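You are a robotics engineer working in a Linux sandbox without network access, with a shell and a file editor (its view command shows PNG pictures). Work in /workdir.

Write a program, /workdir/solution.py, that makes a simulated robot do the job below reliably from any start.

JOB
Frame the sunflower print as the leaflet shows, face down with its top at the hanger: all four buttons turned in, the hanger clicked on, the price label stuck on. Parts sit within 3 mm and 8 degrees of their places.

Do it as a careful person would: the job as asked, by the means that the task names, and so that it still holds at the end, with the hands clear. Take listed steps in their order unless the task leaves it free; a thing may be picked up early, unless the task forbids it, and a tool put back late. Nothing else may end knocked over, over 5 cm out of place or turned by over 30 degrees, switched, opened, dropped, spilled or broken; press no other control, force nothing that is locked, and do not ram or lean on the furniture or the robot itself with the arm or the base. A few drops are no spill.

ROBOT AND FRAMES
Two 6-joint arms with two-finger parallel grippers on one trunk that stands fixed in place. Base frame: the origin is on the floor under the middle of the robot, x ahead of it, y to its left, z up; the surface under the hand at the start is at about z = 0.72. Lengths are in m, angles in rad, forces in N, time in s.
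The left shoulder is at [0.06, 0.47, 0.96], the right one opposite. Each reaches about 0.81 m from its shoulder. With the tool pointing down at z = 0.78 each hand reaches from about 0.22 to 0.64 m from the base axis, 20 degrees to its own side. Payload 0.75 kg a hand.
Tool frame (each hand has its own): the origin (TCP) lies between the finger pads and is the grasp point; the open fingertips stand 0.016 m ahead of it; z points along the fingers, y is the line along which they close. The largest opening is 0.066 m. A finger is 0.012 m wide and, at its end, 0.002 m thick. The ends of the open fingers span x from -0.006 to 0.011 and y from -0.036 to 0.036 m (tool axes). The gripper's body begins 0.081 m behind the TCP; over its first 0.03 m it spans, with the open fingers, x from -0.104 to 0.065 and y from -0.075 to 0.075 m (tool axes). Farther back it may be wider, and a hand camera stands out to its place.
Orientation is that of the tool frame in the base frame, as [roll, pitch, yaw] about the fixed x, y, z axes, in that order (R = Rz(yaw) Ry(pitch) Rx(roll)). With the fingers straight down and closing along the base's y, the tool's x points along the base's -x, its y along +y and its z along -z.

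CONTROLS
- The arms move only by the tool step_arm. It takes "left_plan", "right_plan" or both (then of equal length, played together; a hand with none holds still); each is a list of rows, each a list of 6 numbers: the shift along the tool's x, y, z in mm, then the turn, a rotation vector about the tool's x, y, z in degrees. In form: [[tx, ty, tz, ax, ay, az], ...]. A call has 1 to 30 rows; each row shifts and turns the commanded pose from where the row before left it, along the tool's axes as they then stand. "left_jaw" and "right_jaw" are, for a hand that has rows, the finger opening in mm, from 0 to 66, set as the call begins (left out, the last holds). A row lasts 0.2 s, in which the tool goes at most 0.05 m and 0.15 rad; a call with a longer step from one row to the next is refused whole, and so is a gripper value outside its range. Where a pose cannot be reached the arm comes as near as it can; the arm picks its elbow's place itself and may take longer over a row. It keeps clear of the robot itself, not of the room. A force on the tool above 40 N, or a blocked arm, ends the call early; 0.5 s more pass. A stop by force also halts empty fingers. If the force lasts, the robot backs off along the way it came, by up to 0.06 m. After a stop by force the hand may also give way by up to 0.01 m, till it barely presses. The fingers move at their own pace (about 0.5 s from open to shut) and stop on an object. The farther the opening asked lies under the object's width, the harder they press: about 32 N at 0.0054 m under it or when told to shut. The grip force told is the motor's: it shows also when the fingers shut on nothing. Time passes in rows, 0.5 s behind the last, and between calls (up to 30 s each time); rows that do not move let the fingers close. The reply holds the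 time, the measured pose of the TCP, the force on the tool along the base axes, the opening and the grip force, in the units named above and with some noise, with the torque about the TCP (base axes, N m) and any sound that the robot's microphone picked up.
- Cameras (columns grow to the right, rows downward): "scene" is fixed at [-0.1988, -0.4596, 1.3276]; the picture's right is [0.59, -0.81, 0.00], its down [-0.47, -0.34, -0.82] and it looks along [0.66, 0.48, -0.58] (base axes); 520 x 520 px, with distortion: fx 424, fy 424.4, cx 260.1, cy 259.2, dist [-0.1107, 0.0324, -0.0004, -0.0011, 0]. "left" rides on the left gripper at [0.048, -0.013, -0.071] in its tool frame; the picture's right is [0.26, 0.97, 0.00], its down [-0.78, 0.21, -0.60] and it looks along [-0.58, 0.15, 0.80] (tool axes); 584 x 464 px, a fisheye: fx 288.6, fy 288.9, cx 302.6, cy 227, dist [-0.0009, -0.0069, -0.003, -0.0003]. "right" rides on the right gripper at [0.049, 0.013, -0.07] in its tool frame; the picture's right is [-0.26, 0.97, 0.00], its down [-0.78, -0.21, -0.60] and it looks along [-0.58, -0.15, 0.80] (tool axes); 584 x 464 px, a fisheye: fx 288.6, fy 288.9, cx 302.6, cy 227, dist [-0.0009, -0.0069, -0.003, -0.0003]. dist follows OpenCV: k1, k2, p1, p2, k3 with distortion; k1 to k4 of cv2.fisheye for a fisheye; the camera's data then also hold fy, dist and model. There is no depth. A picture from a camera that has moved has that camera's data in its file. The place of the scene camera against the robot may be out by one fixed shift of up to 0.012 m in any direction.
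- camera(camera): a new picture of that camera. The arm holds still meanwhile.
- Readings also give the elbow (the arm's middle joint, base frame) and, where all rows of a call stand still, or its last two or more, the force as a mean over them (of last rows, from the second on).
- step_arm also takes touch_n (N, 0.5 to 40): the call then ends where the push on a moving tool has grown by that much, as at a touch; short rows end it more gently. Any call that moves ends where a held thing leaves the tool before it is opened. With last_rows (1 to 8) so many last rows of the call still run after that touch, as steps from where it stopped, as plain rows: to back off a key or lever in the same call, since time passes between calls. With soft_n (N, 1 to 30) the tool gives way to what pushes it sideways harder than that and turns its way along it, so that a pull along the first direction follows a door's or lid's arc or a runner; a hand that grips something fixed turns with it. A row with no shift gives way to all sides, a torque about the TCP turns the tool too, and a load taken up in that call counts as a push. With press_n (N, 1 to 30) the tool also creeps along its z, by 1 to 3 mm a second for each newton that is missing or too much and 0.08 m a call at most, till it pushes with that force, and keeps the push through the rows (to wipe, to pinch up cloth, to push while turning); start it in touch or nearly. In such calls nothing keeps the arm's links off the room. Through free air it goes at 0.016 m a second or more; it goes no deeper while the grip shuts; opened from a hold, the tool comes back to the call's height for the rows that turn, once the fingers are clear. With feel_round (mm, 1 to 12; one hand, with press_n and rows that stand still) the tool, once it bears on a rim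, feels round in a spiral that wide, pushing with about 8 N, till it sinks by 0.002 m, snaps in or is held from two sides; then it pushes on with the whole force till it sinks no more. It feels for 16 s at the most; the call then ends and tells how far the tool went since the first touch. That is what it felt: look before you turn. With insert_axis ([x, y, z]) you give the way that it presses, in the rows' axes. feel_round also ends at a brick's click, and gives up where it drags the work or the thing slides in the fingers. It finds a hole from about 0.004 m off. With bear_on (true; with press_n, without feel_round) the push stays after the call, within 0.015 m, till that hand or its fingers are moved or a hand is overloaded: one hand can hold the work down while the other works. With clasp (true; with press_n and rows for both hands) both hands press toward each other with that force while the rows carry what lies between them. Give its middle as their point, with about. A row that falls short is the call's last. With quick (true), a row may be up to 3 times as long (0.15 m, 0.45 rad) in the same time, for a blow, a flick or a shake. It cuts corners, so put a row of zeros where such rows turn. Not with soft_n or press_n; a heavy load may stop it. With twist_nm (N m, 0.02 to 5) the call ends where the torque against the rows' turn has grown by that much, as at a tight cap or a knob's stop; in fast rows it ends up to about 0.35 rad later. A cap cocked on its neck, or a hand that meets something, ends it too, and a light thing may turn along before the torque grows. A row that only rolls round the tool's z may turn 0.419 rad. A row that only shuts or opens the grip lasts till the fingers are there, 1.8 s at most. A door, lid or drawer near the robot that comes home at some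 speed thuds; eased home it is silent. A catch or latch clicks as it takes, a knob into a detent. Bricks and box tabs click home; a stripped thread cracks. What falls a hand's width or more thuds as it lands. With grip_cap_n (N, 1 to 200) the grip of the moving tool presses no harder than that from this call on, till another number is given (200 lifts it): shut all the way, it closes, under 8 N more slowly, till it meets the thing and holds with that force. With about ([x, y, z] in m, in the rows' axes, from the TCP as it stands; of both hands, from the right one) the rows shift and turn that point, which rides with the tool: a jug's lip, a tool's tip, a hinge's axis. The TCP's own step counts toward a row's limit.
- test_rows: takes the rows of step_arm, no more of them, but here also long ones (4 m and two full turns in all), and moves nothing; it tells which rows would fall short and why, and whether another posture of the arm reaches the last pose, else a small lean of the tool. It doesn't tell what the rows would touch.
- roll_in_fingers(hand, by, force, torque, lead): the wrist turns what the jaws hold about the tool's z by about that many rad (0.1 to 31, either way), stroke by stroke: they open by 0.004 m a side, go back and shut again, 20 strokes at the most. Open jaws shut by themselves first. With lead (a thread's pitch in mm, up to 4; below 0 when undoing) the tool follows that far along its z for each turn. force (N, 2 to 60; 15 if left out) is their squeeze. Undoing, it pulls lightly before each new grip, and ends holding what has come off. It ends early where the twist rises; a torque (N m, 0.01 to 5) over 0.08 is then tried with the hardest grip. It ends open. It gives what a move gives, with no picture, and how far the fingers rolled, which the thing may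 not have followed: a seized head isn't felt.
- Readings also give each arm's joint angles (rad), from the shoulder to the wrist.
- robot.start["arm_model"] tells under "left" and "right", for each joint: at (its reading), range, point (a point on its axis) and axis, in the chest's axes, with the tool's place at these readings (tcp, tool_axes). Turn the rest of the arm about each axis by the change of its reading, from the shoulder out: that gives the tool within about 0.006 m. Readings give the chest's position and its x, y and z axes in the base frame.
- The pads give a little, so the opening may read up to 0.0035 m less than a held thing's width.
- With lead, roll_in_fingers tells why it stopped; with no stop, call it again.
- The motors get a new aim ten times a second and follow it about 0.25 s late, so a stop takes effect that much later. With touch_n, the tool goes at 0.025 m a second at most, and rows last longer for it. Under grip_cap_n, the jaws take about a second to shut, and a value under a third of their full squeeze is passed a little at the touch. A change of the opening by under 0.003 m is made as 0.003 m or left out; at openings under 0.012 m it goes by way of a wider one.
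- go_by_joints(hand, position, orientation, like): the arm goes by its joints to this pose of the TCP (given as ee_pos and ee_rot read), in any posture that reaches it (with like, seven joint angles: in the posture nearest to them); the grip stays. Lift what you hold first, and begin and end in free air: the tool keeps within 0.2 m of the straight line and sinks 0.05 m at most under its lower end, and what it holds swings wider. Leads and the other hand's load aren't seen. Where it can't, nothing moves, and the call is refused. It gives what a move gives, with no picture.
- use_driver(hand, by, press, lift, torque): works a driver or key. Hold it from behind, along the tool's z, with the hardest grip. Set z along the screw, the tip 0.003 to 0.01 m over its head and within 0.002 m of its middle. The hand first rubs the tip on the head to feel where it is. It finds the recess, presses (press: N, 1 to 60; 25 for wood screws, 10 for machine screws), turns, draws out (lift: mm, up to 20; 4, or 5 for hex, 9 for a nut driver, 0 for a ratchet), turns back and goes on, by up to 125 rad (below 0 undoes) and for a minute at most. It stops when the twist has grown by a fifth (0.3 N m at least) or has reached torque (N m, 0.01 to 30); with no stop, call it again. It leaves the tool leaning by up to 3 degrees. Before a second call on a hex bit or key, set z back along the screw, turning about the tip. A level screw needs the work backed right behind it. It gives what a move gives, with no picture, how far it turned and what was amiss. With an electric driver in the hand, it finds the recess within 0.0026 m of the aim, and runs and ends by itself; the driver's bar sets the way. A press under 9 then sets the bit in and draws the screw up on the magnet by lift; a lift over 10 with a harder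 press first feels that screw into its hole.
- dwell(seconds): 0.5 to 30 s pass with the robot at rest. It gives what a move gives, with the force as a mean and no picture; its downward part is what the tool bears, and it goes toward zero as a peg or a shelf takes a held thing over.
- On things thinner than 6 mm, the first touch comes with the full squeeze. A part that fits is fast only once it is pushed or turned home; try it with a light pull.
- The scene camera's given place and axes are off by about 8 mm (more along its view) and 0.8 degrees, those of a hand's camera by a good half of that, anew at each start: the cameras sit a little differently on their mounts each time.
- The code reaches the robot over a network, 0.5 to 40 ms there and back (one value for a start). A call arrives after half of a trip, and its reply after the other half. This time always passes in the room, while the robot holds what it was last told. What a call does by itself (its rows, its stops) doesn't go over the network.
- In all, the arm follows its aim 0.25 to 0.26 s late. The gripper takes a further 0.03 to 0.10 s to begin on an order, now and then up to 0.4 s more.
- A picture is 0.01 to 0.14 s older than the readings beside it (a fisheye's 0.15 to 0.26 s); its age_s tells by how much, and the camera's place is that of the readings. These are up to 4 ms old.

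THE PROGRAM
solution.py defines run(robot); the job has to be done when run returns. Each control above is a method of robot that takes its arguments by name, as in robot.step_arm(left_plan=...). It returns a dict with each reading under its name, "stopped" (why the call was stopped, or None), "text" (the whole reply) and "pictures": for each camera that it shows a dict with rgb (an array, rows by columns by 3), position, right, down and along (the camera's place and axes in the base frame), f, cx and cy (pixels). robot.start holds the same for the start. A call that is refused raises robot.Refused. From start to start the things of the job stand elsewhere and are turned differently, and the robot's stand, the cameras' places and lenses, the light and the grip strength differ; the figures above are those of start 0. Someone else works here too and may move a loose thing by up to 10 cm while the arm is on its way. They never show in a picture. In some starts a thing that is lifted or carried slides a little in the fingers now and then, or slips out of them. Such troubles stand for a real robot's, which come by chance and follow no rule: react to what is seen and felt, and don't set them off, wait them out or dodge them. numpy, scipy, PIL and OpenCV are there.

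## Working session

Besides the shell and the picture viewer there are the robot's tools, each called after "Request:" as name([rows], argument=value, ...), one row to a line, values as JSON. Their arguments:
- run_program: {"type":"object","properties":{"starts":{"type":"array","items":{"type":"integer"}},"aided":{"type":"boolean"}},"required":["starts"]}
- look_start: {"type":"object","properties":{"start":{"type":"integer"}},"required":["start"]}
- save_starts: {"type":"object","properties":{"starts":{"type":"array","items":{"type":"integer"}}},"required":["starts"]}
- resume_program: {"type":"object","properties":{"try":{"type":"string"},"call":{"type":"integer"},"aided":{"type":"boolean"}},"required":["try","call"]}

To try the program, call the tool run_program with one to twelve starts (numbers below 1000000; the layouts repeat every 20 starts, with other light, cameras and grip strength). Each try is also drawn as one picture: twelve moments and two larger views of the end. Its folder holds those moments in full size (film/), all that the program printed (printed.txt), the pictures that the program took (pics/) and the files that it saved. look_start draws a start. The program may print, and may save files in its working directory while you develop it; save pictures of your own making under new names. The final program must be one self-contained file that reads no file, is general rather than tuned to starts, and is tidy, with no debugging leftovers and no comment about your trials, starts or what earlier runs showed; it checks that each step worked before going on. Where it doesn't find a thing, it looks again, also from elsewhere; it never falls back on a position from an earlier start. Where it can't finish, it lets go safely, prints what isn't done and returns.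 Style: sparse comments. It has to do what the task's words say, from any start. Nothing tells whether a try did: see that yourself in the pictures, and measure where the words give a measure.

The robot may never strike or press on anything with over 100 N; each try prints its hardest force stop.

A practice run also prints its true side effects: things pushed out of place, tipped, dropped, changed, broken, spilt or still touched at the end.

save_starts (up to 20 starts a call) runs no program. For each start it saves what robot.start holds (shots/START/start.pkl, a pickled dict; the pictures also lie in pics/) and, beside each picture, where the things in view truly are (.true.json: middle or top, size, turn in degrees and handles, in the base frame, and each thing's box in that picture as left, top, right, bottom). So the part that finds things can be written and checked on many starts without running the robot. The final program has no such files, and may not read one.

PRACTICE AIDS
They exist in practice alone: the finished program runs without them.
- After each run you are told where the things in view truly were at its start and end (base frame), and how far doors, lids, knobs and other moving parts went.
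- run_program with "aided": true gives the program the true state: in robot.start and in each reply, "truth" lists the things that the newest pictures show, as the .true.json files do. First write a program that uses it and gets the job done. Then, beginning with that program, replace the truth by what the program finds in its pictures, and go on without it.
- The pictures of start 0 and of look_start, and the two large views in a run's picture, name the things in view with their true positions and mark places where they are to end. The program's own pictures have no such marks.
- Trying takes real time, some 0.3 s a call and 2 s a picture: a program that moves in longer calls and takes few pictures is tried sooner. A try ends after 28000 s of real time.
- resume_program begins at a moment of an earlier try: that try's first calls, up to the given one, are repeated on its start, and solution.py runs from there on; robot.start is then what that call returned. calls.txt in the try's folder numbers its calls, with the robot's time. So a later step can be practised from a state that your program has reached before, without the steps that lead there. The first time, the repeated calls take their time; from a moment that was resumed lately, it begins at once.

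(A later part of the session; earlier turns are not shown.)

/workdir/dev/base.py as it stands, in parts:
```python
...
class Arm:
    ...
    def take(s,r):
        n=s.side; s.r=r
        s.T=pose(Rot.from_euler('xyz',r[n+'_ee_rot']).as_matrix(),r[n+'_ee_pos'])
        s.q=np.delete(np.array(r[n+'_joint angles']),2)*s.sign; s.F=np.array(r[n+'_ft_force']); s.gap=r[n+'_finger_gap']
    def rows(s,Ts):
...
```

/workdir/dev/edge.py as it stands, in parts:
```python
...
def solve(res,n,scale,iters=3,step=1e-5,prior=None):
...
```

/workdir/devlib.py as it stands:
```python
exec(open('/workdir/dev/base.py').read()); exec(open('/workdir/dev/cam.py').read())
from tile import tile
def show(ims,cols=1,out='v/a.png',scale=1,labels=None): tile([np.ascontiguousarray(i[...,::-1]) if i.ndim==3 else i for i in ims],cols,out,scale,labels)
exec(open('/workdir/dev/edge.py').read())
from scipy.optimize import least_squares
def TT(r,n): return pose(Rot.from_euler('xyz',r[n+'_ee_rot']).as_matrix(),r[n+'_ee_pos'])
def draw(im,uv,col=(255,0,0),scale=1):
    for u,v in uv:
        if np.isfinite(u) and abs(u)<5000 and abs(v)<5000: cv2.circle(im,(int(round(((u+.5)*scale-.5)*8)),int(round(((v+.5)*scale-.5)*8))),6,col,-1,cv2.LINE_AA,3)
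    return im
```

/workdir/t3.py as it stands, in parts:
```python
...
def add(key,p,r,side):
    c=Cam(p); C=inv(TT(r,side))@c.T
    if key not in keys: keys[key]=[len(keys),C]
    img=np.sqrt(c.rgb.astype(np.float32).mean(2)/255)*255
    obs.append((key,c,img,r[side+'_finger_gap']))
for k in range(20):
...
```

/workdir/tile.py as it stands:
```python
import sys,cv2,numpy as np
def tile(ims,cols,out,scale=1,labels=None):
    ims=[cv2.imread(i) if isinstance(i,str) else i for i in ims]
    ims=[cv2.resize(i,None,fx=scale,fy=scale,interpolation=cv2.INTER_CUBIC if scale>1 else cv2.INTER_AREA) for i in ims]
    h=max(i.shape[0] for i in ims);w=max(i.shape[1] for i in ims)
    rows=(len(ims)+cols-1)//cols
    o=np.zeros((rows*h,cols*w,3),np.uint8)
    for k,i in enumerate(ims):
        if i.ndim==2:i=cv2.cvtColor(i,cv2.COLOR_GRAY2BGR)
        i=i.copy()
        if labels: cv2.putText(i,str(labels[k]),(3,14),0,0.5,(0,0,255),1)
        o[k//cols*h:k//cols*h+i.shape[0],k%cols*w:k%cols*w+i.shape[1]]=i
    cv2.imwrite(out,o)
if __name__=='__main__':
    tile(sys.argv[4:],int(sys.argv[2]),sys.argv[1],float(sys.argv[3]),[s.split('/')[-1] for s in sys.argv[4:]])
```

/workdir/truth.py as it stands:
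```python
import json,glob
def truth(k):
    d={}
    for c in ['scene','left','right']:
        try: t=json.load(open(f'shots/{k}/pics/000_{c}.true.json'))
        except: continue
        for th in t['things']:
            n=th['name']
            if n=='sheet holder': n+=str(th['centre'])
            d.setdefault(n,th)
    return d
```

View /workdir/start0/pics/000_scene.png

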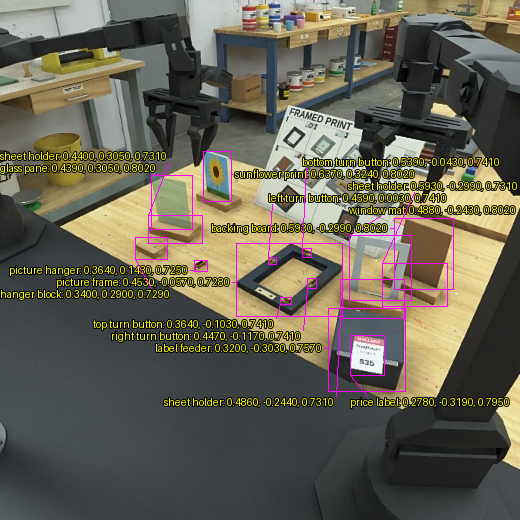

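View /workdir/shots/0/pics/000_left.png

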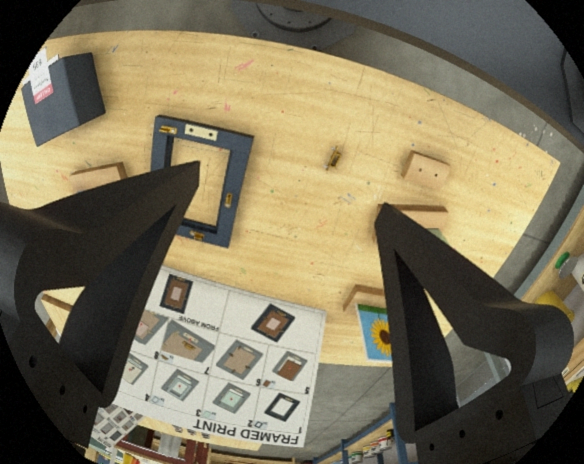

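```bash
cd /workdir; ls runs/004_start13/pics | head -50; python -c "
from devlib import *
log=pickle.load(open('runs/004_start13/log.pkl','rb'))
print([(l[0],l[1]) for l in log])
show([l[2]['pictures'][l[1]]['rgb'] for l in log][:12],4,scale=0.8,labels=[l[0] for l in log])
"
python - <<'E'
import sys; sys.path.insert(0,'/workdir')
import os; os.chdir('/workdir')
from truth import truth
for k in range(20):
    t=truth(k)
    def f(n):
        if n not in t: return '      --        '
        a=t[n]; return '%5.3f %6.3f %4d'%(a['centre'][0],a['centre'][1],a['yaw'])
    print('%2d'%k,' | '.join(f(n) for n in ['picture frame','glass pane','sunflower print','window mat','backing board','picture hanger','hanger block','price label']))
E
```

```text
000_left.json
000_left.png
000_right.json
000_right.png
000_scene.json
000_scene.png
003_left.json
003_left.png
006_left.json
006_left.png
008_left.json
008_left.png
012_right.json
012_right.png
014_right.json
014_right.png
016_right.json
016_right.png
021_right.json
021_right.png
026_left.json
026_left.png
029_left.json
029_left.png
032_left.json
032_left.png
034_left.json
034_left.png
038_left.json
038_left.png
040_left.json
040_left.png
[('leaf', 'left'), ('leaf', 'left'), ('leaf', 'left'), ('leaf', 'right'), ('leaf', 'right'), ('leaf', 'right'), ('label', 'right'), ('hanger', 'left'), ('hanger', 'left'), ('hanger', 'left'), ('hanger', 'left'), ('frame', 'left'), ('frame', 'left')]
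 0 0.453 -0.057  -94 | 0.439  0.305  -77 | 0.637  0.324  -94 | 0.488 -0.243  -73 | 0.593 -0.299  -93 | 0.364  0.143  173 | 0.340  0.290  -90 | 0.278 -0.319  -69
 1 0.363 -0.024  -47 | 0.394  0.353  -73 | 0.517  0.417  -87 | 0.442 -0.270  -90 | 0.527 -0.320  -94 | 0.308  0.223   50 | 0.290  0.340  -90 | 0.260 -0.308  -59
 2 0.430 -0.023  -78 | 0.439  0.343  -82 | 0.567  0.312  -60 | 0.500 -0.309  -88 | 0.592 -0.295  -85 | 0.301  0.182   14 | 0.340  0.290  -90 | 0.321 -0.341 -110
 3 0.437  0.022 -121 | 0.461  0.318  -76 | 0.610  0.330  -85 | 0.485 -0.332  -99 | 0.601 -0.265  -89 | 0.308  0.197 -143 | 0.340  0.290  -90 | 0.315 -0.295  -93
 4 0.395  0.070  -77 | 0.434  0.318  -71 | 0.587  0.333 -126 | 0.536 -0.281  -61 | 0.657 -0.332  -83 | 0.306  0.211  -42 | 0.340  0.290  -90 | 0.318 -0.276 -122
 5 0.422  0.068  -71 | 0.435  0.322 -102 | 0.547  0.344  -95 | 0.495 -0.330  -90 | 0.597 -0.370 -108 | 0.264  0.163   61 | 0.340  0.290  -90 | 0.318 -0.303 -124
 6 0.445 -0.083  -29 | 0.371  0.345  -79 | 0.579  0.309  -83 | 0.439 -0.308  -93 | 0.527 -0.297  -91 | 0.394  0.122  -97 | 0.290  0.290  -90 | 0.255 -0.284  -92
 7 0.476  0.002  -82 | 0.496  0.304  -83 | 0.634  0.315 -107 | 0.516 -0.334 -114 | 0.732 -0.311  -99 | 0.311  0.279 -180 | 0.390  0.240  -90 | 0.310 -0.364  -81
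 8 0.450  0.025  -52 | 0.452  0.320  -80 | 0.642  0.240 -101 | 0.464 -0.268  -90 | 0.585 -0.281  -87 | 0.432  0.187  -12 | 0.340  0.290  -90 | 0.297 -0.316 -103
 9 0.379 -0.011  -56 | 0.441  0.328 -109 | 0.581  0.412  -66 | 0.584 -0.290  -83 | 0.632 -0.136 -102 | 0.283  0.252  -67 | 0.340  0.340  -90 | 0.307 -0.269 -114
10 0.447 -0.045  -76 | 0.445  0.341 -117 | 0.619  0.322  -86 | 0.486 -0.365  -77 | 0.618 -0.326  -67 | 0.283  0.167  175 | 0.340  0.290  -90 | 0.284 -0.335  -74
11 0.402 -0.059  -96 | 0.466  0.332  -76 | 0.563  0.320  -90 | 0.538 -0.272 -103 | 0.653 -0.287  -70 | 0.381  0.207  115 | 0.340  0.290  -90 | 0.269 -0.266  -93
12 0.444  0.016  -47 | 0.430  0.390  -81 | 0.586  0.358  -74 | 0.538 -0.258 -101 | 0.673 -0.203  -65 | 0.344  0.170 -170 | 0.340  0.340  -90 | 0.324 -0.270 -100
13 0.389 -0.051  -92 | 0.464  0.325  -95 | 0.587  0.413  -66 | 0.522 -0.261 -108 | 0.680 -0.268  -79 | 0.408  0.113 -155 | 0.340  0.340  -90 | 0.297 -0.309  -60
14 0.465  0.079 -122 | 0.513  0.316  -81 | 0.685  0.360  -79 | 0.535 -0.262  -93 | 0.715 -0.259 -103 | 0.334  0.241   89 | 0.390  0.340  -90 | 0.349 -0.265 -121
15 0.494  0.070  -51 | 0.469  0.365  -91 | 0.574  0.339  -86 | 0.546 -0.289  -70 | 0.680 -0.171  -59 | 0.322  0.352  114 | 0.390  0.340  -90 | 0.326 -0.270 -111
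16 0.399 -0.058  -90 | 0.465  0.305  -79 | 0.579  0.359  -87 | 0.481 -0.313  -97 | 0.613 -0.279  -55 | 0.383  0.190   18 | 0.340  0.290  -90 | 0.294 -0.341  -66
17 0.445 -0.052  -66 | 0.446  0.350 -121 | 0.565  0.314  -87 | 0.444 -0.316  -61 | 0.661 -0.250 -117 | 0.399  0.235   56 | 0.340  0.290  -90 | 0.249 -0.332  -90
18 0.441 -0.001  -81 | 0.418  0.304  -90 | 0.540  0.337  -98 | 0.503 -0.298 -102 | 0.609 -0.335  -85 | 0.282  0.314  -15 | 0.340  0.290  -90 | 0.313 -0.345 -106
19 0.454 -0.065 -101 | 0.437  0.348 -107 | 0.557  0.366 -102 | 0.535 -0.314  -99 | 0.670 -0.320 -128 | 0.375  0.193  -47 | 0.340  0.290  -90 | 0.264 -0.357  -92
```

View /workdir/v/a.png

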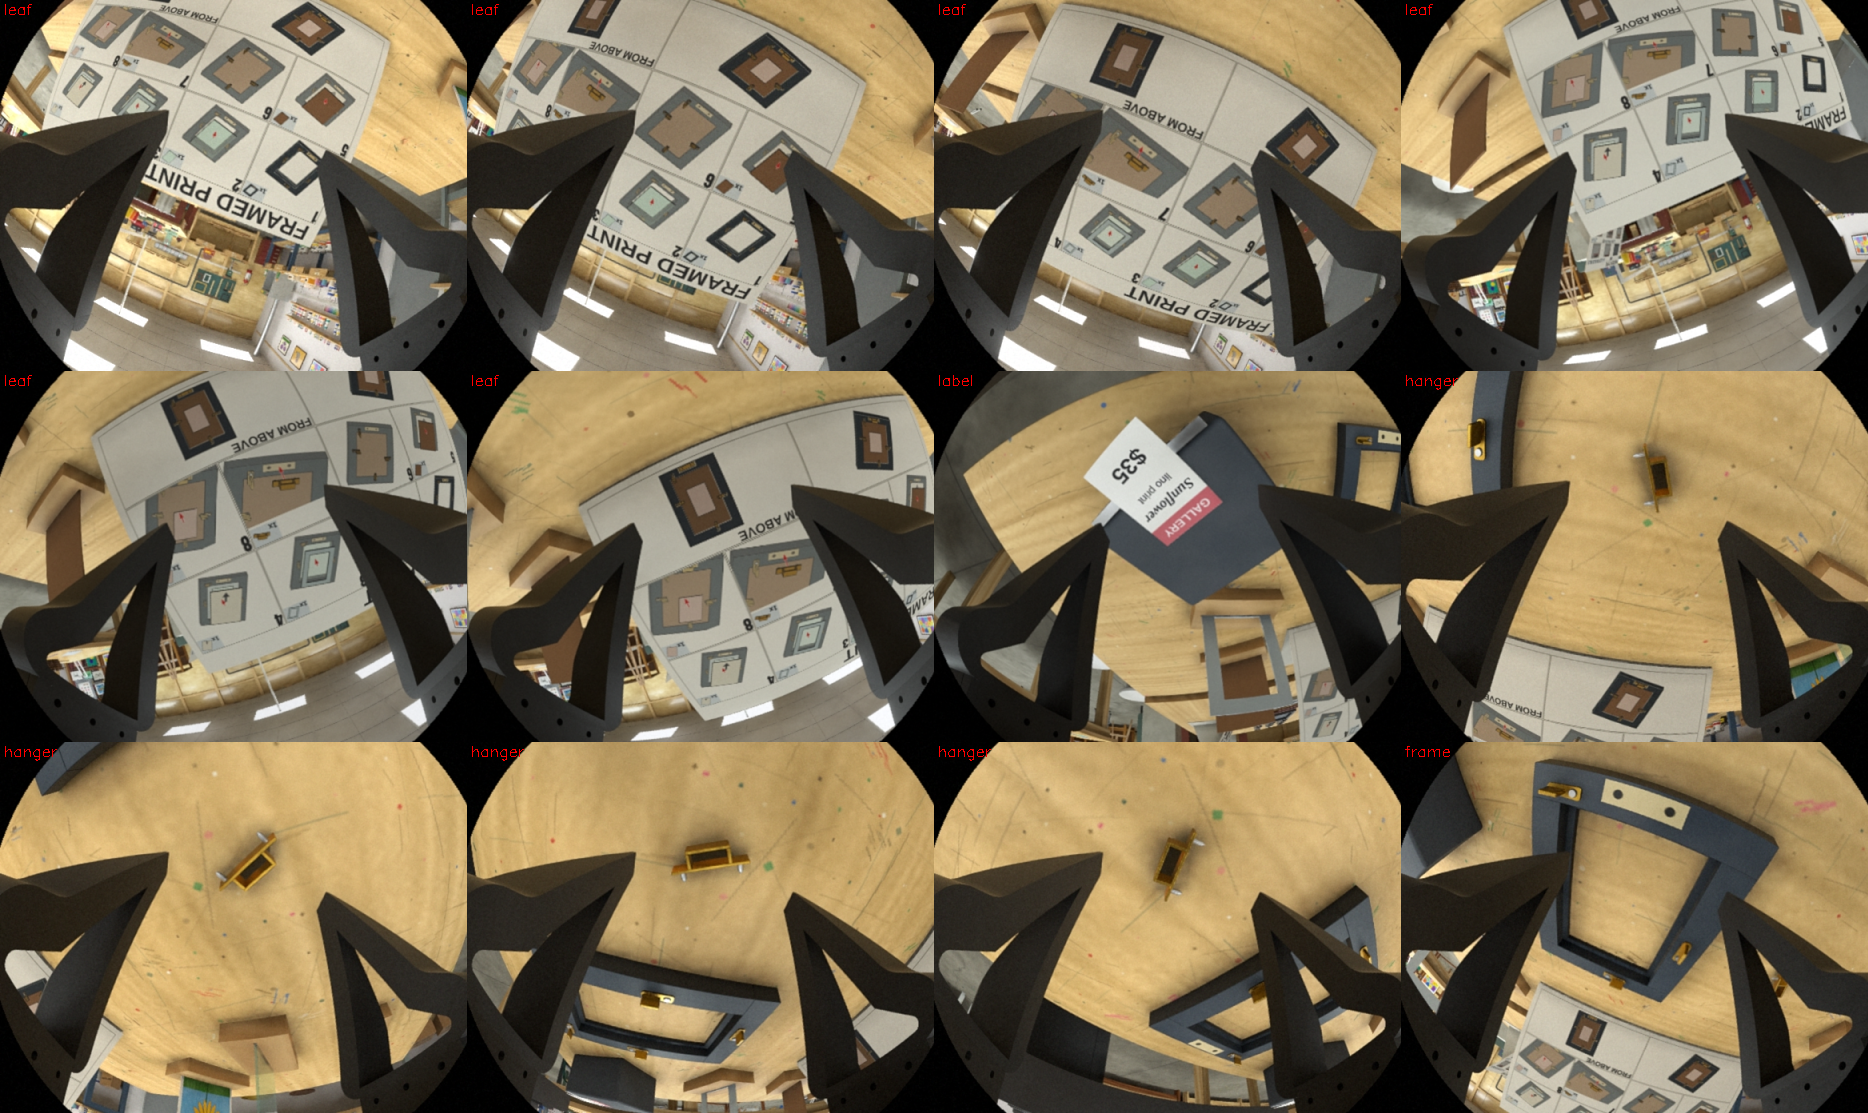

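```bash
mkdir -p /workdir/src; cd /workdir; cat > src/a_geom.py <<'E'
"""Frame the sunflower print with two arms, guided by the cameras on their hands."""
import itertools

import cv2
import numpy as np
from scipy.sparse.csgraph import dijkstra
from scipy.spatial import cKDTree
from scipy.spatial.transform import Rotation

MM = 0.001
DEG = np.pi / 180
TABLE = 0.72
X, Y, Z = np.eye(3)


class Trouble(Exception):
    """A step did not go as it should."""


# ---------------------------------------------------------------- geometry

def length(v):
    return np.linalg.norm(v, axis=-1)


def unit(v):
    v = np.asarray(v, float)
    return v / (length(v)[..., None] + 1e-12)


def pose(R=np.eye(3), p=(0, 0, 0)):
    T = np.eye(4)
    T[:3, :3], T[:3, 3] = R, p
    return T


def shift(x=0.0, y=0.0, z=0.0):
    return pose(p=(x, y, z))


def turn(vector):
    return pose(Rotation.from_rotvec(vector).as_matrix())


def flat(x, y, yaw, z=TABLE):
    return shift(x, y, z) @ turn(Z * yaw)


def yaw_of(T):
    return np.arctan2(T[1, 0], T[0, 0])


def wrap(angle):
    return (angle + np.pi) % (2 * np.pi) - np.pi


def facing(z, y, p=(0, 0, 0)):
    z = unit(z)
    x = unit(np.cross(y, z))
    return pose(np.c_[x, np.cross(z, x), z], p)


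def heading(azimuth, elevation):
    return np.array([np.cos(azimuth) * np.cos(elevation), np.sin(azimuth) * np.cos(elevation), np.sin(elevation)])


def inv(T):
    return pose(T[:3, :3].T, -T[:3, :3].T @ T[:3, 3])


def apply(T, P):
    return np.asarray(P, float) @ T[:3, :3].T + T[:3, 3]


def nudge(T, step):
    return T @ shift(*step[:3]) @ turn(step[3:])


def change(A, B):
    D = inv(A) @ B
    return np.r_[D[:3, 3], Rotation.from_matrix(D[:3, :3]).as_rotvec()]


def spin(axis, angle):
    i, j = (axis + 1) % 3, (axis + 2) % 3
    R = np.zeros(np.shape(angle) + (3, 3))
    R[..., axis, axis] = 1
    R[..., i, i] = R[..., j, j] = np.cos(angle)
    R[..., j, i], R[..., i, j] = np.sin(angle), -np.sin(angle)
    return R


def slab(near, far):
    """Corners of a solid between two sections (z, x0, x1, y0, y1) given in mm."""
    return MM * np.array([[[(x, y, s[0]) for y in s[3:5]] for x in s[1:3]] for s in (near, far)])


def block(x0, x1, y0, y1, z0, z1):
    return slab((z0, x0, x1, y0, y1), (z1, x0, x1, y0, y1))


def skin(solid, step):
    """Points spread over the surface of a solid."""
    counts = [int(np.ceil(length(np.diff(solid, axis=k)).max() / step)) + 1 for k in range(3)]
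    weights = [np.linspace((1, 0), (0, 1), n) for n in counts]
    points = np.einsum('ia,jb,kc,abcx->ijkx', *weights, solid)
    outer = np.ones(counts, bool)
    outer[1:-1, 1:-1, 1:-1] = False
    return points[outer]


def outside(solid, P):
    """How far points lie outside an upright block."""
    return np.maximum(solid[0, 0, 0] - P, P - solid[1, 1, 1]).max(-1)
E
cat > src/b_arm.py <<'E'


# ---------------------------------------------------------------- the arms

UPPER, CRANK, FORE, HAND = np.hypot(0.3, 0.06), np.arctan2(0.06, 0.3), 0.3, 0.2
LOWEST = np.array([-2.0, -1.7, 0.45, -2.98, 0.25, -2.98])
HIGHEST = np.array([2.0, 1.15, 2.95, 2.98, 2.12, 2.98])
EFFORT = np.array([1.0, 1.0, 1.0, 0.5, 0.5, 0.3])
FRICTION = MM * np.array([4.0, 14.0, 6.0, 4.5, 4.5, 4.5])
SAG = MM * np.array([0.0, 4.5, 0.0, 0.0, 0.0, 0.0])
PULSE_GAIN = np.array([0.4, 0.8, 0.5, 0.35, 0.35, 0.35])
PULSE_FLOOR = MM * np.array([3.0, 26.0, 10.0, 1.0, 1.0, 1.0])
OPEN = 66 * MM
TIP = MM * np.array([4.0, 0.0, 16.0])

FINGER = [(16, -1.5, 9.5, 0, 2), (-26, -17, 17, 3, 20), (-55, -26, 33, 6, 31), (-81, -26, 33, 6, 42)]
PALM = [block(-32, 32, -75, 75, -115, -81), block(-104, 0, -28, 28, -150, -81),
        block(0, 66, -38, 38, -140, -72), block(-35, 35, -40, 40, -215, -115)]
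FOREARM = block(-32, 32, -42, 42, -30, 300)
PEDESTAL = block(-75, 75, -75, 75, -240, 40)


def hand_solids(gap):
    finger = [slab(a, b) + Y * gap / 2 for a, b in zip(FINGER, FINGER[1:])]
    return finger + [part * (1, -1, 1) for part in finger] + PALM


def links(shoulder, q):
    """Place and axes of forearm and hand, for one set of joint angles or for many."""
    q = np.moveaxis(np.asarray(q), -1, 0)
    base = spin(2, q[0])
    elbow = shoulder + UPPER * (base @ spin(1, q[1] + CRANK))[..., 2]
    fore = base @ spin(1, q[1] + q[2])
    hand = fore @ spin(2, q[3]) @ spin(1, q[4]) @ spin(2, q[5])
    return fore, elbow, hand, elbow + FORE * fore[..., 2] + HAND * hand[..., 2]


def forward(shoulder, q):
    return pose(*links(shoulder, q)[2:])


def backward(shoulder, T):
    w = T[:3, 3] - HAND * T[:3, 2] - shoulder
    bend = np.arccos(np.clip((w @ w - UPPER ** 2 - FORE ** 2) / (2 * UPPER * FORE), -1, 1))
    lean = np.arctan2(np.hypot(w[0], w[1]), w[2]) - np.arctan2(FORE * np.sin(bend), UPPER + FORE * np.cos(bend))
    swing = np.arctan2(w[1], w[0])
    M = (spin(2, swing) @ spin(1, lean + bend)).T @ T[:3, :3]
    return np.array([swing, lean - CRANK, bend + CRANK, np.arctan2(M[1, 2], M[0, 2]),
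                     np.arccos(np.clip(M[2, 2], -1, 1)), np.arctan2(M[2, 1], -M[2, 0])])


def leeway(q):
    return np.minimum(q - LOWEST, HIGHEST - q).min(-1)


class Arm:
    """One arm. Poses are those of the real fingers: the readings corrected by what the camera has shown."""

    def __init__(self, robot, side, things):
        self.robot, self.side, self.things = robot, side, things
        self.sign = 1 if side == 'left' else -1
        self.shoulder = np.array([0.06, 0.47 * self.sign, 0.96])
        self.offset, self.fingers = np.zeros(6), np.eye(4)
        self.floor = np.tile(PULSE_FLOOR, (2, 1))
        self.other = self.load = None
        self.jaw = OPEN
        self.read(robot.start)
        self.lens = inv(self.told) @ camera_pose(robot.start['pictures'][side])
        self.mount = self.lens.copy()
        self.aim = self.told

    def read(self, reply):
        side = self.side
        self.told = pose(Rotation.from_euler('xyz', reply[side + '_ee_rot']).as_matrix(), reply[side + '_ee_pos'])
        self.raw = backward(self.shoulder, self.told)
        self.gap = reply[side + '_finger_gap']
        self.force = np.array(reply.get(side + '_mean force', reply[side + '_ft_force']))

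    @property
    def q(self):
        return self.raw + self.offset

    @property
    def pose(self):
        return self.at(self.q)

    def at(self, q):
        return forward(self.shoulder, q) @ self.fingers

    def joints(self, T):
        return backward(self.shoulder, T @ inv(self.fingers))

    def solids(self):
        fore, elbow = links(self.shoulder, self.q)[:2]
        return [apply(self.pose, part) for part in hand_solids(self.gap)] + [apply(pose(fore, elbow), FOREARM)]

    def clearance(self, Q, skip=(), jaw=None, load=None):
        """Least distance of arm and load from the room and the other arm, for each set of joint angles."""
        fore, elbow, hand, tcp = links(self.shoulder, np.atleast_2d(Q))
        local = [skin(part, 0.025) for part in hand_solids(self.jaw if jaw is None else jaw)]
        thing, grip = load or self.load or (None, None)
        if thing:
            local += [apply(grip, skin(part, 0.025)) for part in thing.solids]
        local = apply(self.fingers, np.concatenate(local))
        P = np.concatenate([local @ hand.transpose(0, 2, 1) + tcp[:, None],
                            skin(FOREARM, 0.05) @ fore.transpose(0, 2, 1) + elbow[:, None]], 1).astype(np.float32)
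        room = P[..., 2].min(1) - TABLE
        blocks = [(t.pose, part) for t in self.things if t.known and t is not thing and t not in skip
                  for part in t.bulk]
        blocks += [(pose(p=arm.shoulder), PEDESTAL) for arm in (self, self.other)]
        for T, part in blocks:
            room = np.minimum(room, outside(part, apply(inv(T), P)).min(1))
        rival = cKDTree(np.concatenate([skin(part, 0.025) for part in self.other.solids()]))
        return np.minimum(room, rival.query(P, distance_upper_bound=0.08)[0].min(1) - 0.015)

    def sync(self):
        """Make the commanded pose a known one."""
        T = self.told
        self.hear(self.robot.go_by_joints(hand=self.side, position=T[:3, 3].tolist(),
                                          orientation=Rotation.from_matrix(T[:3, :3]).as_euler('xyz').tolist()))
        self.aim = T

    def hear(self, reply):
        self.read(reply)
        self.other.read(reply)

    def play(self, aims, jaw=None, **options):
        """Send joint aims as rows. Tells whether all of them ran."""
        self.jaw = self.jaw if jaw is None else jaw
        rows, poses = [], [self.aim]
        for q in aims:
            last = poses[-1]
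            whole = change(last, forward(self.shoulder, q - self.offset))
            parts = int(max(length(whole[:3]) / 0.048, length(whole[3:]) / 0.145)) + 1
            poses += [nudge(last, whole * (k + 1) / parts) for k in range(parts)]
        for a, b in zip(poses, poses[1:]):
            rows.append((change(a, b) / np.repeat([MM, DEG], 3)).tolist())
        for k in range(0, len(rows), 30):
            reply = self.robot.step_arm(**{self.side + '_plan': rows[k:k + 30], self.side + '_jaw': self.jaw / MM},
                                        **options)
            self.hear(reply)
            self.aim = poses[min(k + 30, len(rows))]
            if reply['stopped']:
                self.aim = self.told
                return False
        return True

    def follow(self, path, jaw=None, **options):
        """Run through joint angles, each aim led by the friction that the joint has to overcome."""
        path = np.array([self.q] + list(path))
        ahead = path[np.minimum(np.arange(1, len(path)) + 2, len(path) - 1)]
        behind = path[np.maximum(np.arange(1, len(path)) - 3, 0)]
        aims = path[1:] - SAG + FRICTION * np.tanh((ahead - behind) / (2 * MM))
        return self.play(list(aims) + [aims[-1], path[-1] - SAG], jaw, **options)

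    def line(self, goal, step=0.01, jaw=None, start=None, **options):
        start = self.pose if start is None else start
        whole = change(start, goal)
        n = int(max(length(whole[:3]), 0.15 * length(whole[3:])) / step) + 1
        return self.through([nudge(start, whole * (k + 1) / n) for k in range(n)], jaw, **options)

    def through(self, poses, jaw=None, **options):
        path = np.array([self.joints(T) for T in poses])
        if leeway(path).min() < -0.07 or np.abs(np.diff([self.q, *path], axis=0)).max() > 0.6:
            raise Trouble('the %s arm cannot follow that line' % self.side)
        return self.follow(path, jaw, **options)

    def grip(self, jaw, rows=3):
        self.play([self.q - SAG] * rows, jaw)

    def settle(self, goal, point=TIP, within=0.5 * MM, tries=8):
        """Work a point of the hand onto its place by short pulses, which move a sticking joint a little."""
        for _ in range(tries):
            q, here = self.q, apply(self.pose, point)
            miss = apply(goal, point) - here
            wrist = (self.joints(goal) - q)[3:]
            wrist[np.abs(wrist) < 6 * MM] = 0
            if length(miss) < within and not wrist.any():
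                break
            J = np.array([apply(self.at(q + 1e-4 * e), point) - here for e in np.eye(6)]).T / 1e-4
            want = np.r_[np.linalg.solve(J[:, :3], miss - J[:, 3:] @ wrist), wrist]
            step = np.clip(want, -0.02, 0.02) * (np.abs(want) * length(J.T) > within / 2.5)
            step[3:] = np.clip(wrist, -0.02, 0.02)
            way = (step > 0).astype(int), np.arange(6)
            pulse = np.sign(step) * self.floor[way] + step / PULSE_GAIN
            self.play([q - SAG + pulse, q - SAG + step])
            short = np.abs(step) - (self.q - q) * np.sign(step)
            self.floor[way] = np.clip(self.floor[way] + np.clip(0.5 * short / PULSE_GAIN, -0.004, 0.004),
                                      0, 2 * PULSE_FLOOR + 0.004)
        return length(apply(goal, point) - apply(self.pose, point))

    def route(self, goal, margin, skip=()):
        """Corners of a free way in joint space, from a roadmap whose edges are checked on demand."""
        ends = np.array([self.q, goal])
        slack = np.maximum(margin - self.clearance(ends, skip) + 2 * MM, 0)

        def free(a, b):
            Q = np.linspace(a, b, int(length((b - a) * EFFORT) / 0.03) + 3)
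            near = np.exp(-length((Q[:, None] - ends) * EFFORT) / 0.15) @ slack
            return (self.clearance(Q, skip) > margin - near).all()

        if free(*ends):
            return ends
        random = np.random.default_rng(0)
        for spread in (0.25, 0.5, 0.9):
            mix = random.uniform(size=(150, 1))
            nodes = mix * ends[0] + (1 - mix) * ends[1] + random.normal(size=(150, 6)) * spread
            nodes = nodes[leeway(nodes) > 0]
            nodes = np.r_[ends, nodes[self.clearance(nodes, skip) > margin + 0.01]]
            cost = length((nodes[:, None] - nodes) * EFFORT) + 0.1
            cost[0, 1] = cost[1, 0] = np.inf
            sound = set()
            for _ in range(120):
                far, before = dijkstra(cost, indices=1, return_predecessors=True)
                if np.isinf(far[0]):
                    break
                way = [0]
                while way[-1] != 1:
                    way.append(before[way[-1]])
                for a, b in zip(way, way[1:]):
                    if (a, b) not in sound and not free(nodes[a], nodes[b]):
                        cost[a, b] = cost[b, a] = np.inf
                        break
                    sound.add((a, b))
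                else:
                    return nodes[way]
        raise Trouble('no free way for the %s arm' % self.side)

    def travel(self, goal, jaw=None, margin=0.02, skip=()):
        self.jaw = self.jaw if jaw is None else jaw
        corners = self.route(goal, margin, skip)
        path, pace = [], 0.07 if self.load else 0.1
        for a, b in zip(corners, corners[1:]):
            n = int(length((b - a) * np.maximum(EFFORT, 0.8)) / pace * 1.25) + 2
            s = np.arange(1, n + 1) / n
            path += list(a + (s - 0.1 * np.sin(2 * np.pi * s))[:, None] * (b - a))
        if not self.follow(path):
            raise Trouble('the %s arm was stopped on its way' % self.side)
E
python - <<'E'
import pickle,numpy as np
np.set_printoptions(precision=4,suppress=True,linewidth=150)
for k in [0,5,13]:
    s=pickle.load(open(f'/workdir/shots/{k}/start.pkl','rb')); print(s['arm_model']['left']['joints'][1] if 'joints' in s['arm_model']['left'] else str(s['arm_model']['left'])[:500], s['chest position'])
print([k for k in s])
E
python -c "
from devlib import *
S=[pickle.load(open(f'shots/{k}/start.pkl','rb')) for k in range(20)]
show([s['pictures']['left' if k%2 else 'right']['rgb'] for k,s in enumerate(S)],5,scale=0.6,labels=range(20))
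"
```

```text
{'at': [1.06867, 0.37804, 0.0, 1.09415, 0.00052, 1.6832, 1.06657], 'range': [[-3.05433, 3.05433], [-1.81514, 1.22173], [0.0, 0.0], [0.03491, 3.10669], [-3.05433, 3.05433], [-1.8326, 2.19911], [-3.05433, 3.05433]], 'point': [[0.06, 0.47, -0.048], [0.06, 0.47, 0.0], [0.06, 0.47, 0.0], [0.1399, 0.3244, 0.2568], [0.2357, 0.15, 0.2765], [0.2836, 0.0627, 0.2864], [0.2829, 0.064, 0.1816]], 'axis': [[0.0, 0.0, -1.0], [0.8765, 0.4813, 0.0], [0.0, 0.0, 0.0], [0.8765, 0.4813, 0.0], [-0.479, 0.8723, -0.0985 [0.0001, -0.0, 0.96]
{'at': [1.08106, 0.47456, 0.0, 0.89431, 0.0014, 1.78634, 1.07931], 'range': [[-3.05433, 3.05433], [-1.81514, 1.22173], [0.0, 0.0], [0.03491, 3.10669], [-3.05433, 3.05433], [-1.8326, 2.19911], [-3.05433, 3.05433]], 'point': [[0.06, 0.47, -0.048], [0.06, 0.47, 0.0], [0.06, 0.47, 0.0], [0.1494, 0.3023, 0.2396], [0.2416, 0.1294, 0.2797], [0.2876, 0.0429, 0.2998], [0.2868, 0.0441, 0.1951]], 'axis': [[0.0, 0.0, -1.0], [0.8825, 0.4704, 0.0], [0.0, 0.0, 0.0], [0.8825, 0.4704, 0.0], [-0.4608, 0.8645, -0. [0.0002, 0.0001, 0.96]
{'at': [0.96185, 0.55624, 0.0, 1.00426, 0.0, 1.59471, 0.96203], 'range': [[-3.05433, 3.05433], [-1.81514, 1.22173], [0.0, 0.0], [0.03491, 3.10669], [-3.05433, 3.05433], [-1.8326, 2.19911], [-3.05433, 3.05433]], 'point': [[0.06, 0.47, -0.048], [0.06, 0.47, 0.0], [0.06, 0.47, 0.0], [0.1795, 0.2986, 0.2233], [0.2939, 0.1346, 0.2254], [0.3511, 0.0525, 0.2265], [0.3503, 0.0537, 0.1217]], 'axis': [[0.0, 0.0, -1.0], [0.8203, 0.572, 0.0], [0.0, 0.0, 0.0], [0.8203, 0.572, 0.0], [-0.572, 0.8202, -0.0104], [-0.0001, -0.0002, 0.9601]
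['stopped', 'text', 'time', 'left_ee_pos', 'left_ee_rot', 'left_ft_force', 'left_wrist_torque', 'left_finger_gap', 'left_grip_force', 'left_joint angles', 'left_elbow', 'right_ee_pos', 'right_ee_rot', 'right_ft_force', 'right_wrist_torque', 'right_finger_gap', 'right_grip_force', 'right_joint angles', 'right_elbow', 'chest position', 'chest axes', 'pictures', 'arm_model']
```

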